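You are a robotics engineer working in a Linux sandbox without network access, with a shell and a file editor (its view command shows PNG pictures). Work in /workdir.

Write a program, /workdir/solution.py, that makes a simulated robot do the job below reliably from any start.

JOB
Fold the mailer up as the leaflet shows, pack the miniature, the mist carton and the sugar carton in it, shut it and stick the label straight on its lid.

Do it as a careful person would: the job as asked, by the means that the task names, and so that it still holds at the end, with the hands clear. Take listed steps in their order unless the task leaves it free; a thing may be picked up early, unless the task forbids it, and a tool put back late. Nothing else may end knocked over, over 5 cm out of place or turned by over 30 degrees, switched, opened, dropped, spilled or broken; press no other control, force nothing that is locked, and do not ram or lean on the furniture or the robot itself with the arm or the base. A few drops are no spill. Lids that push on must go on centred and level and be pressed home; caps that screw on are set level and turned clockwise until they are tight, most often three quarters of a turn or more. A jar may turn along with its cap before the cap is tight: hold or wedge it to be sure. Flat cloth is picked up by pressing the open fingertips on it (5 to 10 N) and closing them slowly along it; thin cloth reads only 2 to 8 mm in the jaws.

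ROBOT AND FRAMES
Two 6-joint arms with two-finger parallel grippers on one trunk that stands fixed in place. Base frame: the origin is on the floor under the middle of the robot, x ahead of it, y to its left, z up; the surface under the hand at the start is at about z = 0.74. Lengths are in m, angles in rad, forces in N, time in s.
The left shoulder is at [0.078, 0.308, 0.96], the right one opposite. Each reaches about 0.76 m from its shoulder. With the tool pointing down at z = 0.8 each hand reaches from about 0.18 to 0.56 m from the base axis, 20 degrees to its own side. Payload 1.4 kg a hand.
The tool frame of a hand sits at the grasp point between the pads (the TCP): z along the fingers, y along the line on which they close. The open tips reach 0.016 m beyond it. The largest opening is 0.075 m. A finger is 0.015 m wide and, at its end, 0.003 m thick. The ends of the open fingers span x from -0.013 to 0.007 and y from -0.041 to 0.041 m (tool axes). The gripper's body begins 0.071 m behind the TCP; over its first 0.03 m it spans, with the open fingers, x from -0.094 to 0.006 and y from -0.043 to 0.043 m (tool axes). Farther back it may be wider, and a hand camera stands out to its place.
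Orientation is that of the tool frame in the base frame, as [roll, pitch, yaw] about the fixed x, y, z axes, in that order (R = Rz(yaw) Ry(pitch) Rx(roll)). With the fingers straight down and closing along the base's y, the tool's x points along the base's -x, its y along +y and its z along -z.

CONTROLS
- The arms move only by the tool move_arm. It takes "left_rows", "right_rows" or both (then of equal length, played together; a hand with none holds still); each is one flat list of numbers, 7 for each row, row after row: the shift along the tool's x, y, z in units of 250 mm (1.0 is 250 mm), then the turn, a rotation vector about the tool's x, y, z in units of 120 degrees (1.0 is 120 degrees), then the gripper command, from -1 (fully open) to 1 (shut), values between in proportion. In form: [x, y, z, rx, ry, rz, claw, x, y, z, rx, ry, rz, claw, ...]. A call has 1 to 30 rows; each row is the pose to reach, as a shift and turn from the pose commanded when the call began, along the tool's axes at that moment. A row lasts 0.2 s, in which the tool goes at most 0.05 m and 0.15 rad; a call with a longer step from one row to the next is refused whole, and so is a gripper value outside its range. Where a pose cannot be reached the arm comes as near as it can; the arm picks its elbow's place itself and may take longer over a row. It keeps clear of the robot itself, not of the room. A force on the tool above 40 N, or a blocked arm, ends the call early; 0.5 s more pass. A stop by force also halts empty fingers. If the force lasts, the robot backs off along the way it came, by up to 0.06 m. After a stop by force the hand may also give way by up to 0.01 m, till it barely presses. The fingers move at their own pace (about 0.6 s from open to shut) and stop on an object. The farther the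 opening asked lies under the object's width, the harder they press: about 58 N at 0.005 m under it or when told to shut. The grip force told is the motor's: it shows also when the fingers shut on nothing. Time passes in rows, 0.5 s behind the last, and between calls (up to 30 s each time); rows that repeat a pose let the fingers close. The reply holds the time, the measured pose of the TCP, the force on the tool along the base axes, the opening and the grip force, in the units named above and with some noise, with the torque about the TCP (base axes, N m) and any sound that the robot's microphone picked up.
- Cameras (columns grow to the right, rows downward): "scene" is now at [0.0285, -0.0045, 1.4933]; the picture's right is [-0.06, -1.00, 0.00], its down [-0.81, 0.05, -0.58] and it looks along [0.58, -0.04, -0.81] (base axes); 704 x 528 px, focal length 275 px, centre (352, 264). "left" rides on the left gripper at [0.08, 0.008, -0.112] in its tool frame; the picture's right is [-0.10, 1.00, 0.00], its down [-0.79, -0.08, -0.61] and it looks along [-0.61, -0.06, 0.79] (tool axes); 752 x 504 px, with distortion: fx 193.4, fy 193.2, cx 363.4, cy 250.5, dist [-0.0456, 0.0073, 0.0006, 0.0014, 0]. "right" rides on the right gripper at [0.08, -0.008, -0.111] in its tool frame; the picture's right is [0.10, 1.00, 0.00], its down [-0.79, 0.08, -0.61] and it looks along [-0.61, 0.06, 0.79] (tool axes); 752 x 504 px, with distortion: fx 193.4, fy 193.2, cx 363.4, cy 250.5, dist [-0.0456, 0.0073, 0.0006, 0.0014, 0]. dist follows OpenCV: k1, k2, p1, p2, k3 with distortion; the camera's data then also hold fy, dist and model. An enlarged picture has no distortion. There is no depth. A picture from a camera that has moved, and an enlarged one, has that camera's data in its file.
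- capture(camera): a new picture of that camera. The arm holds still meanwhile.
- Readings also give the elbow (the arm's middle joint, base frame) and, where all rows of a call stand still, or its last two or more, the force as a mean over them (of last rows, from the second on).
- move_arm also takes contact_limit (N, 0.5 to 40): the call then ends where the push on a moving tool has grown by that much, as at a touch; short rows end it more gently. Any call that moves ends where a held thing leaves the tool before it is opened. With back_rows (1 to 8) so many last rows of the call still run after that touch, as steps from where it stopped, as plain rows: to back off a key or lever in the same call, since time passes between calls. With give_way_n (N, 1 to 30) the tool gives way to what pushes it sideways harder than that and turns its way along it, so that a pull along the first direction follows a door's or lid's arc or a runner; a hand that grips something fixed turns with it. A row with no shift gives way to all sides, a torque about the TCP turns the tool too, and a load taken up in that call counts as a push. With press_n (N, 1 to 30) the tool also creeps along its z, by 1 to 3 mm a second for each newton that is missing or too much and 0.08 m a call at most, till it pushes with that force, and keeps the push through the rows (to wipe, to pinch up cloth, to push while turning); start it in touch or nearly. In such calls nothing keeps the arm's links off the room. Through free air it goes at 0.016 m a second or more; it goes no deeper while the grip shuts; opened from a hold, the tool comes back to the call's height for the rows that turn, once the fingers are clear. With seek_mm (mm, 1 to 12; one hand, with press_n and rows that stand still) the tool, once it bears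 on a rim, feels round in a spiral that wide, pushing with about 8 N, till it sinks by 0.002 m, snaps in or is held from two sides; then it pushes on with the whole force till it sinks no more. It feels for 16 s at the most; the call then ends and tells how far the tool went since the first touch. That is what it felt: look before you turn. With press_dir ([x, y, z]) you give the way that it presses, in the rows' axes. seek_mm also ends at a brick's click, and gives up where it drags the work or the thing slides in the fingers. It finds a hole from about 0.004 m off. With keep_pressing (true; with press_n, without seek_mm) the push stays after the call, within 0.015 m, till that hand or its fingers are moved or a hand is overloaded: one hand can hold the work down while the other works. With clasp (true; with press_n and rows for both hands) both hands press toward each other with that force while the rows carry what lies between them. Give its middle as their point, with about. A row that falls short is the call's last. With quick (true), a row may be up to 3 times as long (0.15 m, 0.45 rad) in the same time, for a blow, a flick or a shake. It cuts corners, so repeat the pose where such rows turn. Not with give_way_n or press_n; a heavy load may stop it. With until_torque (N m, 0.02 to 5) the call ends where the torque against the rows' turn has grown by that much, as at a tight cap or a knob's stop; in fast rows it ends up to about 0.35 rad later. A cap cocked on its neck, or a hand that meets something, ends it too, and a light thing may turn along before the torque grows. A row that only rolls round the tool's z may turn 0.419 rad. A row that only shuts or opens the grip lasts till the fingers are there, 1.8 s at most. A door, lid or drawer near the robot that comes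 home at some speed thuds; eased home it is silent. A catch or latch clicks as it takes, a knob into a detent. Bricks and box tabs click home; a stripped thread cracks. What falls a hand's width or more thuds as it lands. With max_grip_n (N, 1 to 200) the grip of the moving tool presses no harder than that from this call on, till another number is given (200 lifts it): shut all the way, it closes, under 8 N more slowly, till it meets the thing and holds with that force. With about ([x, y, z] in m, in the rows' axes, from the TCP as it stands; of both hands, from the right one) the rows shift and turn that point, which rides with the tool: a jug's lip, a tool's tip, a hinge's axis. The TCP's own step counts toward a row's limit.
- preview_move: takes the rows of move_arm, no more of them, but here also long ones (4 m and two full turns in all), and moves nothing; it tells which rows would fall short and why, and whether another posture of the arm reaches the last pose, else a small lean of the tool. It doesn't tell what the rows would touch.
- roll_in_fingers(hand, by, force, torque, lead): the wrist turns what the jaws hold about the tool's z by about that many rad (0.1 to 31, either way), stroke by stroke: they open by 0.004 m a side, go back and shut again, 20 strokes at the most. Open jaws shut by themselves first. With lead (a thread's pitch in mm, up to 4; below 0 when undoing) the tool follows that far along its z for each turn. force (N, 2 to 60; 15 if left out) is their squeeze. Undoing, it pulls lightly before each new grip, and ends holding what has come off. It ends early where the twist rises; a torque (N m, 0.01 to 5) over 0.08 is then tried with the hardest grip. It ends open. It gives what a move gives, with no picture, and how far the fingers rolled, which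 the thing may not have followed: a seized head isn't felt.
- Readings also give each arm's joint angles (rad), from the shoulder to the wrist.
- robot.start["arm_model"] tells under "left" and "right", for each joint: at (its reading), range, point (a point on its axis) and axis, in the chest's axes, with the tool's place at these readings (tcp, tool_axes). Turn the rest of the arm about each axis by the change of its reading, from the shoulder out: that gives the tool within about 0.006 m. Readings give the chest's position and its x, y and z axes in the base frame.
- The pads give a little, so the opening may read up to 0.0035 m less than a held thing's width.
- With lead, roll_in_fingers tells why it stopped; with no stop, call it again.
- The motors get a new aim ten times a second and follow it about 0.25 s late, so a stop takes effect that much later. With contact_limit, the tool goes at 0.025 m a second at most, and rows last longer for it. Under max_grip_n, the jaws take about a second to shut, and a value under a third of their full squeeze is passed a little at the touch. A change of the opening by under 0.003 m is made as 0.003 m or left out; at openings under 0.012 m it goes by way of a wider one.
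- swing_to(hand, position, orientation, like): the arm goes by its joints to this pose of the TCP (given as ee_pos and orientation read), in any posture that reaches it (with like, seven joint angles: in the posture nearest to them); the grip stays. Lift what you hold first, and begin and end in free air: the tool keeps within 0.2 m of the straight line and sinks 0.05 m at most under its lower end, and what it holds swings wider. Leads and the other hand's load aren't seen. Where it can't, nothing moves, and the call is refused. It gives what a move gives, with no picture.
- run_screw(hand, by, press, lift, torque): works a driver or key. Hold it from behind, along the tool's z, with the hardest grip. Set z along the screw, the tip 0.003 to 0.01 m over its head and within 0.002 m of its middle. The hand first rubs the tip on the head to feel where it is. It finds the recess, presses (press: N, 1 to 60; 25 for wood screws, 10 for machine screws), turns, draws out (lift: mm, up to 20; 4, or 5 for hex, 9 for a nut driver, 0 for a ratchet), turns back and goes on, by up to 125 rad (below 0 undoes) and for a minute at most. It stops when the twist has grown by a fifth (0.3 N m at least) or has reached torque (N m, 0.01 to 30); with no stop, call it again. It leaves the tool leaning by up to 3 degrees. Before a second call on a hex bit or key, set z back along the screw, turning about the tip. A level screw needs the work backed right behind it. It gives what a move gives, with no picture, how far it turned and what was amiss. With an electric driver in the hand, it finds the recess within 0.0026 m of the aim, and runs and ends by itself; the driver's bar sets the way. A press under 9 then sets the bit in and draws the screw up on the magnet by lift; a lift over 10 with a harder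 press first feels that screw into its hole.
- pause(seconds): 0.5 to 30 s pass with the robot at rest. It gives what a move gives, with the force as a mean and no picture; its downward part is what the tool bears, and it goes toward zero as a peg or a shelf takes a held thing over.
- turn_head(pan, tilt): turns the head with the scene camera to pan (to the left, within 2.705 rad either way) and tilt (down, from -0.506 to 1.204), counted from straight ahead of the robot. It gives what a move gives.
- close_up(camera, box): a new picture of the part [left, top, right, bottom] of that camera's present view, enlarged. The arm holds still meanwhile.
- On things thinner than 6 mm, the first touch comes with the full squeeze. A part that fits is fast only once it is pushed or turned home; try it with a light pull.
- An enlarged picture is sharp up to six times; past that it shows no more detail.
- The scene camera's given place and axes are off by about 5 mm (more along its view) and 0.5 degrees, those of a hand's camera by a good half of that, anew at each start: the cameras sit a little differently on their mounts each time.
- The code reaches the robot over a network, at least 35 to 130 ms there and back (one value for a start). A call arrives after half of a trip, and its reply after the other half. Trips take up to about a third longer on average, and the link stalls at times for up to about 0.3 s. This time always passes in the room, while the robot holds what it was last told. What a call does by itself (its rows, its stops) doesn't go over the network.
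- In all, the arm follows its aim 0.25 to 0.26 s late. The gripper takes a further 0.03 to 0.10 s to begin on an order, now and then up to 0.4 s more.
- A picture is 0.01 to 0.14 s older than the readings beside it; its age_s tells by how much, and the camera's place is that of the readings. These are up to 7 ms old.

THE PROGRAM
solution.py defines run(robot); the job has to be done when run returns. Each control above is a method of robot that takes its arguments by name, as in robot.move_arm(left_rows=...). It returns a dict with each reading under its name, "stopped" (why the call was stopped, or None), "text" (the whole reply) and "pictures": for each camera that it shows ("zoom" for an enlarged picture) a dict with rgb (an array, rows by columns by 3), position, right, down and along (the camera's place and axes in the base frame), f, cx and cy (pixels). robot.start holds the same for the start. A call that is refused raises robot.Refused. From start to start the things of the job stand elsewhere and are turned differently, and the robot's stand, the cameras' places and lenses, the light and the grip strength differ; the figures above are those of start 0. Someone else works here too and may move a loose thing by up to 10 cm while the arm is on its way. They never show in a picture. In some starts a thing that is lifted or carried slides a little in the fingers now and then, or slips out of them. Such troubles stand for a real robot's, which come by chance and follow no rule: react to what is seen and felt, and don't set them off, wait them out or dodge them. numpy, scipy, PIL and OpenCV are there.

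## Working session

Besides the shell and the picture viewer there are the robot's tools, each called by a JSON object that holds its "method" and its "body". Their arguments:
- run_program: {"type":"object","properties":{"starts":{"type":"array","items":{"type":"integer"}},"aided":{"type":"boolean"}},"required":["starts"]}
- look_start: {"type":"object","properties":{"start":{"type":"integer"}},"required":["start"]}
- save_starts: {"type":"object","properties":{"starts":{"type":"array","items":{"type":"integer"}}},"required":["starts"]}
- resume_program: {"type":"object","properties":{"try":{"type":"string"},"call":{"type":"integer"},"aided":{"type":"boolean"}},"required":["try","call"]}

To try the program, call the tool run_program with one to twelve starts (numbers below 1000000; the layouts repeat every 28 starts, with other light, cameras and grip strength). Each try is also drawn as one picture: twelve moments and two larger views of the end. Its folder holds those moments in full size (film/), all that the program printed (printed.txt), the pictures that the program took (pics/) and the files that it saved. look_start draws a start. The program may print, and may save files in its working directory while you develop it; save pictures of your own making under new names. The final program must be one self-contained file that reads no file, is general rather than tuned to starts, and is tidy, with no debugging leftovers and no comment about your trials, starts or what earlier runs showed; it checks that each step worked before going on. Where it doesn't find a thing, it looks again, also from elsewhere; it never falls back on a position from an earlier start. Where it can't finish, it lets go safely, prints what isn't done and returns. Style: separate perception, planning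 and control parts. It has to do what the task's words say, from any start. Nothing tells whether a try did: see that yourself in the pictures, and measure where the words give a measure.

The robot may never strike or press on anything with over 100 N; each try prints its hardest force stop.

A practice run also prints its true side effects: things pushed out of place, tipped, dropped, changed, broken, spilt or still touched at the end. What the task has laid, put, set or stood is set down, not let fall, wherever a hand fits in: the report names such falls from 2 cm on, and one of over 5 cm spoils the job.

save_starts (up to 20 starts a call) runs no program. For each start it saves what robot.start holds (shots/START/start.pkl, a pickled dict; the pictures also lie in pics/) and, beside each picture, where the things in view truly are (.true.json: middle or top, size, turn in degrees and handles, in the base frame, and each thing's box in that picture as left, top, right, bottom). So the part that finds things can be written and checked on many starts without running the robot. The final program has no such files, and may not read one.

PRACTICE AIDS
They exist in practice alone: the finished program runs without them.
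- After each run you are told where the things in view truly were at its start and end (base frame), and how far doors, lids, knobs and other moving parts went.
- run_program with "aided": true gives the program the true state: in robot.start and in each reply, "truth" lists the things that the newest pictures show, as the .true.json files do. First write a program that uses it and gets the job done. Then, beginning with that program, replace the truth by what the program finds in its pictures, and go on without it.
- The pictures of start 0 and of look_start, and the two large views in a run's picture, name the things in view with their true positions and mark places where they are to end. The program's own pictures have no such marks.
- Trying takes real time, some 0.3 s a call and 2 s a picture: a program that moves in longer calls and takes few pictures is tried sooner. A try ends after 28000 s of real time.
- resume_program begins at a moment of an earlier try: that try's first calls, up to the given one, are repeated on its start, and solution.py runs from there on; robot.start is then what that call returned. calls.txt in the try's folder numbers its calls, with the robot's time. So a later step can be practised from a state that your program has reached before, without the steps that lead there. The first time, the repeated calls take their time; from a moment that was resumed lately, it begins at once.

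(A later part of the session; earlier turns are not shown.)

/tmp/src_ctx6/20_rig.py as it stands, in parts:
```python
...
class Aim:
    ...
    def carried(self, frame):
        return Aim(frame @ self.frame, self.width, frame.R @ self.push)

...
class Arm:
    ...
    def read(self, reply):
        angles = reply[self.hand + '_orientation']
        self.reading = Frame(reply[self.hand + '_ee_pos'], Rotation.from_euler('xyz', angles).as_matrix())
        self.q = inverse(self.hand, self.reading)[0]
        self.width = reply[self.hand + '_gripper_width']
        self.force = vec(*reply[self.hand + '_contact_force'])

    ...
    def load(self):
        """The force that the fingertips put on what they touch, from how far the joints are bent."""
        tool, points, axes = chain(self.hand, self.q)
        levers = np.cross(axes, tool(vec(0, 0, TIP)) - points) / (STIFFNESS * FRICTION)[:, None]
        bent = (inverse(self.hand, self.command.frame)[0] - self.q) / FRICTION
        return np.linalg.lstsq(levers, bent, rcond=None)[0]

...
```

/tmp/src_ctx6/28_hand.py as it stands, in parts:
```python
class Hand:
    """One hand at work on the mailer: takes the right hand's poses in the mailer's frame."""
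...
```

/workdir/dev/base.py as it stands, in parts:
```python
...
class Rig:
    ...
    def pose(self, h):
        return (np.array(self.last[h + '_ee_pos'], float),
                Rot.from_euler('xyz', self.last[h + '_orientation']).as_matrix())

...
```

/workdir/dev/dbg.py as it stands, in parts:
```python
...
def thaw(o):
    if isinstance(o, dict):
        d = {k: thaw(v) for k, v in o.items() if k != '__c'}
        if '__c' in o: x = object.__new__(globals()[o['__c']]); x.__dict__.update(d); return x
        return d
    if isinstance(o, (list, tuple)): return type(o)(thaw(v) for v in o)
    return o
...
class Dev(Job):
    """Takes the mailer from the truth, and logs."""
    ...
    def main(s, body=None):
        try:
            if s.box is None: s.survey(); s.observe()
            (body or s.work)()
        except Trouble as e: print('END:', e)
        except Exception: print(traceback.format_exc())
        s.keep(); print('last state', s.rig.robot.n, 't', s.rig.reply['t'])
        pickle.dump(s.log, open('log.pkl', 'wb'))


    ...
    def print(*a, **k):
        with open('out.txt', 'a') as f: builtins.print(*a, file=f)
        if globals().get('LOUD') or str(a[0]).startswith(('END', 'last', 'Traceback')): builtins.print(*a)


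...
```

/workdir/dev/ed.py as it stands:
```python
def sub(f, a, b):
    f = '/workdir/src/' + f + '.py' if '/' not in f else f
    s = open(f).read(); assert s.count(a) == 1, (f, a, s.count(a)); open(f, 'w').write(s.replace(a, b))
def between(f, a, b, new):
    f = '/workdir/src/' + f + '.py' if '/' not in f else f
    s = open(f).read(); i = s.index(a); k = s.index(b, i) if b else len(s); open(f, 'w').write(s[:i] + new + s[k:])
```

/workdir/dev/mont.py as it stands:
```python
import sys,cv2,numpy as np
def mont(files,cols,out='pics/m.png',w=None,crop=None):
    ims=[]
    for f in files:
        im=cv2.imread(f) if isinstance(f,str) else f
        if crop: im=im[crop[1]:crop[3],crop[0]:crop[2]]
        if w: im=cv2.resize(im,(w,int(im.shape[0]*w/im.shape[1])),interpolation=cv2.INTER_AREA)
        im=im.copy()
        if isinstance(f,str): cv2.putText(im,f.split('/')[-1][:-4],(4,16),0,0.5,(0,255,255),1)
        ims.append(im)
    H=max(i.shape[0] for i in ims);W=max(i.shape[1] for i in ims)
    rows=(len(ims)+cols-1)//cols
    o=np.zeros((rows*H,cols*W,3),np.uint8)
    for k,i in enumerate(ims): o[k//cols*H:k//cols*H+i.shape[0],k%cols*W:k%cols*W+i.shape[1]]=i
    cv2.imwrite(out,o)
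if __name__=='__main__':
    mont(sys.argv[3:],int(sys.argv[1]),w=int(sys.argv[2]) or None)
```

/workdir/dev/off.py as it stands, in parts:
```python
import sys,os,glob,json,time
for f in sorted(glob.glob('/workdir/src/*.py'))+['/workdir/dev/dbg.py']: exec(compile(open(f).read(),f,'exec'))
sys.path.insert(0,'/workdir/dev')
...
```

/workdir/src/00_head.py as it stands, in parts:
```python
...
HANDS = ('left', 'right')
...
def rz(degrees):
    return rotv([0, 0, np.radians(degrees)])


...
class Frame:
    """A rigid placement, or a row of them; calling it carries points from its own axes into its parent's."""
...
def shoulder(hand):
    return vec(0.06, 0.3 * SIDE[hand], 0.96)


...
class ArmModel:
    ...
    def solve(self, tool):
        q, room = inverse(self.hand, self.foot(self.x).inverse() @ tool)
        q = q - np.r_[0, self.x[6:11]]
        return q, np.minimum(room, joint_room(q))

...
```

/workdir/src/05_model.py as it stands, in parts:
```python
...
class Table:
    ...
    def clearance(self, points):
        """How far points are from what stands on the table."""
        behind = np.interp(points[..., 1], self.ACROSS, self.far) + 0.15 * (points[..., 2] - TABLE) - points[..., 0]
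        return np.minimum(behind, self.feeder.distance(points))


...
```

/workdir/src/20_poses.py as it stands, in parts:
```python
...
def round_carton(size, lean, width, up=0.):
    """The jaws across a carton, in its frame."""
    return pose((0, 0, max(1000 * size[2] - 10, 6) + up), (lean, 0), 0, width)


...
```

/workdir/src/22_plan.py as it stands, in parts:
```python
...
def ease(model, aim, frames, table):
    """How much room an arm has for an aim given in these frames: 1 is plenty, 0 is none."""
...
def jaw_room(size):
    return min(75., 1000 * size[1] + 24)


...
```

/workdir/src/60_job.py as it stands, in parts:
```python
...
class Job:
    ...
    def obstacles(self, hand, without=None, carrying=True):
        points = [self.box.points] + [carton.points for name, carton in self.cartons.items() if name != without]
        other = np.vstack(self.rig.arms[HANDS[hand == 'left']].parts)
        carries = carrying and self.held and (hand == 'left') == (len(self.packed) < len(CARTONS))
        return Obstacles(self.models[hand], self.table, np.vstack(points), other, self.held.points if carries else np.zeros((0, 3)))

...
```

```bash
cd /workdir; cat > dev/o.sh <<'E'
#!/bin/bash
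# usage: o.sh run start firststep [laststep] [width]
e=$(( ${4:-98} + 1 )); echo "--- $2"; sed -n "/^== $3 /,\$p" /workdir/runs/$1_start$2/out.txt | sed "/^== $e /,\$d" | grep -v 'places\|felt' | cut -c1-${5:-170}
E
chmod +x dev/o.sh; dev/o.sh 072 0 0 0 | grep -v ' park ' | head -16; dev/o.sh 072 15 10 | grep -v ' park '; dev/o.sh 072 16 12| grep -v ' park '; dev/o.sh 072 1 12| grep -v ' park '; dev/o.sh 072 4 13| grep -v ' park '; dev/o.sh 072 12 13| grep -v ' park '
```

```text
--- 0
== 0 the left back ear state65 t=80
#69 take miniature lean 0 [-0. -2.  0.]
#95 aside miniature [0.35  0.325 0.74 ] -150
#99 take mist carton lean 0 [4. 1. 0.]
#125 aside mist carton [0.5   0.235 0.74 ] 90
#129 take sugar carton lean 20 [0. 1. 0.]
#151 aside sugar carton [0.56  0.355 0.74 ] 90
#163 STOP stopped in row 19 (left hand): the force on the tool passed its limit at 40 N (the readings are from after the
the left back ear: a move was stopped (stopped in row 19 (left hand): the force on the tool passed its limit at 40 N (the readings are from after the stop); the commanded
 172 obs |-80,-87,18
== 0 the left back ear state178 t=194
#194 slid 7/7 to [ 0.403 -0.06 ] -90
 201 obs |6,6,-2
#217 slid 4/4 to [ 0.403 -0.06 ] -90
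 224 obs |5,4,-2
--- 15
== 10 the left wing state775 t=817
#791 slid 9/9 to [ 0.403 -0.   ] -90
 798 obs |-49,8,7
 813 172 L(e 5,1,-4 L -2,0,-2 w36) Lid=-15 Fl=2 wL=143 |2,3,-2
 819 obs B=91 wL=97 
== 11 the right wing state830 t=891
the right wing: the hands cannot get at the mailer to move it
END: the right wing is not done
last state 831 t 890.8
--- 16
== 12 the tuck flap state985 t=1117
the tuck flap: the hands cannot get at the mailer to move it
END: the tuck flap is not done
last state 986 t 1116.7
--- 1
== 12 the tuck flap state920 t=1032
 937 folded R(e 2,0,1 L -0,-0,0 w2) Lid=-23 Fl=96 
 941 obs Fl=54 
== 13 shutting the lid state954 t=1081
 973 pinched R(e 3,-9,-5 L 0,4,-3 w44) Lid=54 Fl=98 
   lag/extra  -11/-1.0 -10/-1.0 -9/-1.0 -8/-1.0
 982 61 R(e 4,-8,-5 L -0,4,-1 w44) Lid=71 Fl=91 
   lag/extra  -6/0.8 -14/-1.0
 987 68 R(e 3,-6,-14 L 1,-2,-1 w65) Lid=83 Fl=57 
   lag/extra  -11/-1.0 -6/-1.0 -1/-0.7
 998 home R(e 6,-6,-5 L -0,1,-23 w69) Lid=86 Fl=42 
 1007 obs |9,6,7
END: shutting the lid is not done
last state 1007 t 1132.8
--- 4
== 13 shutting the lid state906 t=1087
shutting the lid: the hands cannot get at the mailer to move it
END: shutting the lid is not done
last state 907 t 1087.0
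--- 12
== 13 shutting the lid state1046 t=1189
 1063 pinched R(e -1,30,38 L -3,4,-16 w44) Lid=8 Fl=115 wL=100 
   lag/extra  6/0.8 5/1.4 5/2.1 7/3.5 6/4.0 10/4.0 13/4.0
 1078 61 R(e 0,6,12 L -1,3,-11 w42) Lid=49 wL=113 
   lag/extra  12/1.1 10/1.9 10/2.7 16/4.0
 1087 68 R(e 1,13,8 L -1,-3,-11 w64) Fl=102 
   lag/extra  -8/-1.0 -3/-1.0 2/0.3
 1098 home R(e 6,-3,-2 L -1,1,-24 w68) F=91 Lid=86 Fl=50 wL=96 |2,-5,-3
 1107 obs |18,5,9
END: shutting the lid is not done
last state 1107 t 1243.0
```

```bash
cd /workdir; ls runs/*/log.pkl | tr '\n' ' '; for s in 1 3 4 12 15 16; do dev/o.sh 072 $s 5 6 | grep -e '^---' -e ' 170 ' -e ' 12 [LR]' -e ' 21 [LR]' -e heard -e 'limit' | cut -c1-105; done
```

```text
runs/063_start0/log.pkl runs/063_start11/log.pkl runs/063_start13/log.pkl runs/063_start4/log.pkl runs/064_start13/log.pkl runs/065_start13/log.pkl runs/066_start13/log.pkl runs/067_start13/log.pkl runs/068_start13/log.pkl runs/069_start0/log.pkl runs/069_start11/log.pkl runs/069_start12/log.pkl runs/069_start15/log.pkl runs/069_start16/log.pkl runs/069_start2/log.pkl runs/069_start4/log.pkl runs/069_start6/log.pkl runs/071_start12/log.pkl runs/072_start0/log.pkl --- 1
 584 170 L(e -7,1,4 L 1,1,-4 w27) beL=93 oL=90 tL=98 iL=62 |1,-0,-1 t3
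 589 12 L(e -6,-2,-4 L 1,0,-13 w23) beL=89 tL=95 iL=67 |-0,-2,0 t3
 592 21 L(e -6,-3,-9 L 2,-0,-19 w26) iL=71 
 595 21 L(e -6,-3,-10 L 2,-0,-19 w26) tL=92 
 610 12 L(e -3,-3,1 L 0,1,-16 w17) tL=81 iL=88 |-1,-6,0
 613 21 L(e -2,-6,-17 L 2,-1,-16 w20) tL=76 iL=94 |-1,-6,0
 616 21 L(e -2,-6,-17 L 2,-1,-16 w20) |-1,-6,0
#626 heard: click
 627 12 L(e 1,-1,-3 L 0,0,-14 w10) tL=84 |-1,-6,0
 696 170 R(e -5,-11,1 L 0,3,-7 w22) tR=83 iR=83 
 701 12 R(e -2,-15,-12 L 1,1,-12 w9) tR=70 iR=110 
 704 21 R(e -0,-19,-6 L 0,2,-24 w9) 
#706 STOP stopped in row 1 (right hand): the force on the tool passed its limit at 80 N (the readings are
the right wall: a move was stopped (stopped in row 1 (right hand): the force on the tool passed its limit
--- 3
 549 170 L(e -6,0,0 L 1,0,-2 w25) beL=89 oL=89 tL=94 iL=69 beR=92 |1,-2,2
 558 12 L(e -5,-0,3 L 0,1,-15 w19) tL=90 iL=75 
 561 21 L(e -3,-2,-4 L 1,1,-22 w23) 
 564 21 L(e -4,-2,-5 L 1,1,-21 w23) 
 575 12 L(e -3,-1,1 L 0,1,-14 w16) tL=78 iL=92 
 578 21 L(e -3,-2,-10 L 2,-0,-19 w19) 
 581 21 L(e -3,-2,-11 L 2,-1,-18 w19) 
#591 heard: click
 592 12 L(e 0,-1,2 L -0,1,-16 w10) tL=82 iL=99 
 661 170 R(e -7,-9,3 L 1,3,-8 w22) oR=90 tR=89 iR=75 
#665 heard: click
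 666 12 R(e -2,-10,-6 L 0,1,-14 w9) feR=89 beR=89 tR=80 iR=100 
--- 4
 571 170 L(e -7,0,3 L 1,1,-4 w28) beL=92 oL=90 tL=98 iL=64 |2,-2,2
 576 12 L(e -5,-4,2 L -0,2,-16 w21) tL=94 iL=69 |1,-1,2
 579 21 L(e -6,-8,-7 L 1,1,-21 w25) |1,-1,2
 582 21 L(e -6,-8,-8 L 2,1,-20 w25) |1,-1,2
 593 12 L(e -4,-4,-1 L 0,1,-14 w17) tL=79 iL=90 |1,-0,2
 596 21 L(e -1,-12,-17 L 3,-0,-16 w12) tL=70 iL=108 |1,-0,2
 599 21 L(e 2,-11,-17 L 2,-0,-16 w13) tL=78 iL=102 |1,-1,2
#603 heard: click
 670 170 R(e -4,-10,2 L -0,4,-8 w20) oR=90 tR=82 iR=85 
#674 heard: click
 675 12 R(e -1,-13,-5 L -0,2,-16 w9) iR=100 
--- 12
 570 170 L(e -5,2,2 L -0,1,-5 w27) beL=90 oL=89 tL=98 iL=64 |0,-2,0 t3
 575 12 L(e -3,-5,-9 L 1,-0,-11 w23) tL=89 iL=76 |-2,-4,2 t2
 578 21 L(e -2,-6,-7 L 1,0,-21 w24) |-2,-4,1
 581 21 L(e -2,-6,-8 L 1,0,-21 w24) |-2,-4,1
 588 12 L(e 0,-5,-11 L 1,-0,-11 w13) tL=70 iL=106 |-2,-5,1
 591 21 L(e 3,-10,-18 L 1,-1,-17 w9) tL=76 |-2,-5,1
 594 21 L(e 5,-10,-18 L 1,-1,-17 w12) |-2,-5,1
 601 12 L(e 1,-2,2 L -1,2,-17 w9) tL=80 iL=101 |-2,-5,1
#603 heard: click
 604 21 L(e 5,-5,5 L -1,2,-28 w9) tL=91 iL=89 |-2,-5,1
 673 170 R(e -5,2,1 L 0,1,-4 w22) oR=90 tR=86 iR=79 
 682 12 R(e -1,0,5 L -1,1,-17 w9) tR=70 iR=110 
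#684 heard: click
 685 21 R(e 3,-2,8 L -1,2,-28 w9) tR=82 iR=98 
--- 15
 526 170 L(e -6,1,1 L 1,1,-4 w26) beL=90 oL=89 tL=97 iL=65 |2,-4,3
 535 12 L(e -6,-1,3 L 1,1,-15 w21) feR=91 |3,-3,2
 538 21 L(e -7,-3,-5 L 1,1,-21 w27) |3,-3,2
 541 21 L(e -8,-3,-12 L 2,-1,-17 w28) iL=68 |2,-3,2
 552 12 L(e -0,-2,-10 L 1,-0,-10 w12) tL=70 iL=108 |2,-3,2
 555 21 L(e 0,-8,-16 L 2,-0,-17 w9) |2,-3,2
 558 21 L(e 2,-8,-16 L 2,-0,-17 w12) tL=75 iL=106 |2,-3,2
#564 heard: click
 565 12 L(e -1,-1,-5 L 1,0,-12 w10) tL=82 iL=98 |2,-3,2
 634 170 R(e -4,-10,-1 L 0,3,-6 w21) beR=91 oR=90 tR=81 iR=87 
 643 12 R(e 7,-9,-13 L 0,0,-11 w9) tR=72 iR=108 |7,2,1
#645 heard: click
 646 21 R(e 7,-12,-14 L 1,-0,-20 w10) tR=80 iR=100 |7,2,1
--- 16
 611 170 L(e -9,4,3 L 1,0,-3 w26) beL=90 oL=89 tL=98 iL=63 |2,-2,2
 620 12 L(e -7,2,4 L 0,1,-16 w19) tL=91 iL=73 |2,-2,2
 623 21 L(e -7,2,-3 L 1,0,-21 w24) |2,-2,2
 626 21 L(e -8,1,-5 L 1,-0,-20 w24) iL=75 |2,-2,2
 637 12 L(e -4,3,6 L -0,1,-17 w15) tL=76 iL=95 |2,-1,2
 640 21 L(e -4,1,-9 L 2,-1,-18 w18) iL=98 
 643 21 L(e -4,1,-14 L 2,-1,-16 w17) 
#653 heard: click
 654 12 L(e -2,-0,-4 L 0,0,-13 w10) tL=83 
 746 170 R(e -4,-7,3 L 0,2,-6 w22) feR=93 oR=90 tR=85 iR=80 
 751 12 R(e 1,-8,-9 L 0,1,-13 w9) feR=90 beR=90 tR=70 iR=110 
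 754 21 R(e 3,-11,-2 L -0,1,-25 w9) 
 757 21 R(e 5,-17,-19 L 1,-0,-18 w12) tR=80 iR=100 
 764 12 R(e 1,-10,-3 L -0,1,-15 w9) 
#766 heard: click
 767 21 R(e 4,-15,0 L -0,2,-26 w9) tR=83 iR=98 
```

```bash
cd /workdir
cat >> dev/off.py <<'E'
class Still:
    Refused=Exception
    def __init__(s,start): s.start=start
def job(run,n):
    st=pickle.load(open(glob.glob(f'/workdir/runs/{run}/state{n}.pkl')[0],'rb')); j=Dev(Still(st['reply']))
    j.rig.__dict__.update(thaw(st['rig'])); j.__dict__.update(thaw(st['job'])); j.hands=[Hand(j,h) for h in HANDS]; j.L,j.R=j.hands; return j
def log(run): return [e for f in sorted(glob.glob(f'/workdir/runs/{run}/log*.pkl')) for e in pickle.load(open(f,'rb'))]
E
cat > /tmp/e.py <<'E'
exec(open('/workdir/dev/ed.py').read())
sub('/workdir/dev/dbg.py', "        pickle.dump(s.log, open('log.pkl', 'wb'))", "        for i in range(0, len(s.log), 50): pickle.dump(s.log[i:i + 50], open(f'log{i:04d}.pkl', 'wb'))")
E
python /tmp/e.py; cat > /tmp/t.py <<'E'
exec(open('/workdir/dev/off.py').read())
j=job('072_start3',757); c=j.cartons['sugar carton']; o=j.obstacles('left',without='sugar carton'); print(c.frame.p,c.frame.yaw,j.box.frame.p,j.box.frame.yaw,j.box.angles['lid'])
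for lean,flip in product((0,10,20,30,38),(0,180)):
    f=c.frame@Frame(R=rz(flip)); A=[round_carton(c.size,lean,jaw_room(c.size),u) for u in (0,45)]
    print(lean,flip,[round(float(ease(o.model,a,f,o.table)),2) for a in A],round(o.clearance(A[0].carried(f)),3), o.model.solve(f@A[0].frame)[0].round(2))
way=shoulder('left')-c.frame.p; F=Frame(c.frame.p,rz(np.degrees(np.arctan2(way[1],way[0]))))
for cam in (0,90,180): print(cam,o.model.solve(F@pose((0,0,16),(35,0),cam).frame))
E
python /tmp/t.py; cat dev/chk.py | head -50
```

```text
[0.53  0.175 0.74 ] 59.99999999999999 [ 0.3952 -0.005   0.74  ] -90.3831146469655 -20.2
0 0 [0.51, 0.78] 0.002 [ 0.33  0.97  1.29  0.86  1.54 -1.71]
0 180 [-0.79, -0.52] -0.038 [0.15 1.08 1.08 0.96 1.55 1.26]
10 0 [0.02, 0.29] -0.008 [ 0.26  1.    1.2   0.96  1.38 -1.78]
10 180 [-0.62, -0.35] -0.019 [0.21 1.   1.21 0.86 1.71 1.32]
20 0 [-0.46, -0.19] -0.026 [ 0.19  1.07  1.07  1.09  1.22 -1.86]
20 180 [-0.22, 0.05] -0.001 [0.28 0.96 1.3  0.78 1.88 1.37]
30 0 [-0.78, -0.51] -0.044 [ 0.13  1.19  0.88  1.27  1.07 -1.96]
30 180 [0.21, 0.48] 0.0 [0.35 0.94 1.36 0.72 2.06 1.43]
38 0 [-1.11, -0.84] -0.915 [ 0.09  1.33  0.63  1.48  0.95 -2.05]
38 180 [0.56, 0.83] -0.001 [0.4  0.94 1.39 0.69 2.2  1.48]
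0 (array([ 0.2307,  0.6721,  1.9146, -0.0779,  1.5323,  0.0414]), np.float64(1.1368238746423496))
90 (array([ 0.3477,  0.6568,  2.0947, -0.2416,  1.598 , -1.4324]), np.float64(0.5694032343933513))
180 (array([ 0.2265,  0.6675,  2.2684, -0.427 ,  1.5299,  3.1796]), np.float64(-1.12060121254058))
from scipy.spatial import cKDTree
def panel_dist(M,name,pts):
    loc=M.place(name).inverse()(pts); poly=PANELS[name][3][:,:2]
    a=poly; b=np.roll(poly,-1,0); d=b-a
    t=np.clip(((loc[:,None,:2]-a)*d).sum(2)/(d*d).sum(1),0,1)
    e=np.linalg.norm(loc[:,None,:2]-a-t[...,None]*d,axis=2).min(1)
    x,y=loc[:,0:1],loc[:,1:2]
    ins=(((a[:,1]>y)!=(b[:,1]>y))&(x<a[:,0]+(y-a[:,1])*d[:,0]/np.where(d[:,1]==0,1e-9,d[:,1]))).sum(1)%2==1
    return np.hypot(np.where(ins,0,e),loc[:,2]-0.0015)-0.0015
def arm_pts(h,aim):
    q,room=inverse(h,aim.frame); _,P,ax=chain(h,q); out=[]
    for a,b,r in ((P[1],P[2],.04),(P[2],P[3],.033),(P[3],P[4],.03),(P[4],P[4]+SIDE[h]*ax[4]*0.085,.03)):
        for s in np.linspace(0,1,8): out.append((*(a+s*(b-a)),r))
    return np.array(out),room,q
def allpts(aim): 
    f,r=hand_points(aim.width); return aim.frame(np.vstack([f,r]))
def hands_gap(al,ar):
    L=np.vstack([np.c_[allpts(al),np.zeros(len(allpts(al)))],arm_pts('left',al)[0]]); R=np.vstack([np.c_[allpts(ar),np.zeros(len(allpts(ar)))],arm_pts('right',ar)[0]])
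    from scipy.spatial.distance import cdist
    return (cdist(L[:,:3],R[:,:3])-L[:,3:]-R[:,3]).min()
def plat(h,a):
    P=np.vstack([np.c_[allpts(a),np.zeros(len(allpts(a)))],arm_pts(h,a)[0][12:]])
    d=np.c_[P[:,0]-0.15,P[:,2]-0.865]
    return (np.where(d.max(1)>0,np.linalg.norm(np.maximum(d,0),axis=1),d.max(1))-P[:,3]).min()
def report(M,tag='',near=6,**aims):
    s=tag
    for h,a in aims.items():
        q,room=inverse(h,a.frame); p=allpts(a); f,r=hand_points(a.width); hi=np.r_[f[:,2]<TIP-0.012,np.ones(len(r),bool)]
        s+=f' | {h[0]} room {room:.2f}'+(f'(J{np.argmin(np.minimum(q-Q_LO,Q_HI-q))+1})' if room<0.15 else '')+f' tbl {(p[hi,2].min()-TABLE)*1000:.0f}'
        if plat(h,cmd(h,a))<0.05: s+=f' PLAT {plat(h,cmd(h,a))*1000:.0f}'
        for n in PANELS:
            d=panel_dist(M,n,p[hi]).min()*1000
            if d<near: s+=f' {n}:{d:.0f}'
    if len(aims)==2: s+=f' | gap {hands_gap(aims["left"],aims["right"])*1000:.0f} cmd {hands_gap(cmd("left",aims["left"]),cmd("right",aims["right"]))*1000:.0f}'
    print(s)
def draw(M,aims,views=((0,90),(0,0),(90,0)),scale=1000,size=420,out='pics/m.png',centre=(0,30,70)):
    ims=[]
    for az,el in views:
        R=(M.frame.R@rz(az)@rx(90-el)); c=M.frame(mm(*centre)); im=np.full((size,size,3),255,np.uint8)
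        def pr(p): q=(p-c)@R; return np.round(np.c_[size/2+q[:,0]*scale,size/2-q[:,1]*scale]).astype(np.int32)
        for n in PANELS: cv2.polylines(im,[pr(M.outline(n))],True,(40,90,150),1,cv2.LINE_AA)
        for a,col in zip(aims,((200,60,0),(0,130,0),(0,0,200),(150,0,150))):
            for u in pr(allpts(a)): cv2.circle(im,tuple(u),1,col,-1)
        ims.append(im)
    return np.hstack(ims)
def cmd(h,a):
    q=inverse(h,a.frame)[0]; tool,P,ax=chain(h,q); return Aim(forward(h,q+np.cross(ax,tool(vec(0,0,TIP))-P)@a.push/STIFFNESS),a.width)
def Bx(x,y=0,yaw=-90): return Frame([x,y,TABLE],rz(yaw))
def rep(B,ang_,tag,near=5,**k): report(Mailer(B,ang_),tag,near=near,**{h:(a.mirrored() if h=='left' else a).carried(B) for h,a in k.items()})
```

```bash
cd /workdir && wc -l src/* dev/*.py && ls runs | tail -30
```

```text
   232 src/00_head.py
   151 src/05_model.py
   153 src/10_see.py
    95 src/12_things.py
   227 src/20_poses.py
   214 src/22_plan.py
   202 src/30_rig.py
   126 src/32_hand.py
   284 src/40_fold.py
   140 src/42_cartons.py
   215 src/60_job.py
     4 dev/all.py
    83 dev/base.py
    49 dev/chk.py
    14 dev/close1.py
   124 dev/dbg.py
    52 dev/dry.py
    22 dev/e1.py
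    21 dev/e10.py
    16 dev/e11.py
    24 dev/e12.py
    29 dev/e13.py
    21 dev/e14.py
    34 dev/e2.py
    21 dev/e3.py
    17 dev/e4.py
    32 dev/e5.py
    25 dev/e6.py
    20 dev/e7.py
    38 dev/e8.py
    36 dev/e9.py
     6 dev/ed.py
     8 dev/f1.py
    14 dev/f2.py
     5 dev/f3.py
     5 dev/f4.py
    10 dev/f5.py
    14 dev/f6.py
    18 dev/f7.py
    24 dev/g1.py
    21 dev/g2.py
    27 dev/g3.py
    23 dev/g4.py
    41 dev/g5.py
     9 dev/geom.py
    17 dev/h1.py
    28 dev/h2.py
     4 dev/h3.py
     7 dev/h4.py
    42 dev/kin.py
    17 dev/mont.py
    32 dev/off.py
     8 dev/p13.py
    13 dev/see.py
  3114 total
062_start17
062_start4
062_start6
063_start0
063_start11
063_start13
063_start4
064_start13
065_start13
066_start13
067_start13
068_start13
069_start0
069_start11
069_start12
069_start15
069_start16
069_start2
069_start4
069_start6
070_start12
071_start12
072_start0
072_start1
072_start12
072_start15
072_start16
072_start3
072_start4
072_start6
```

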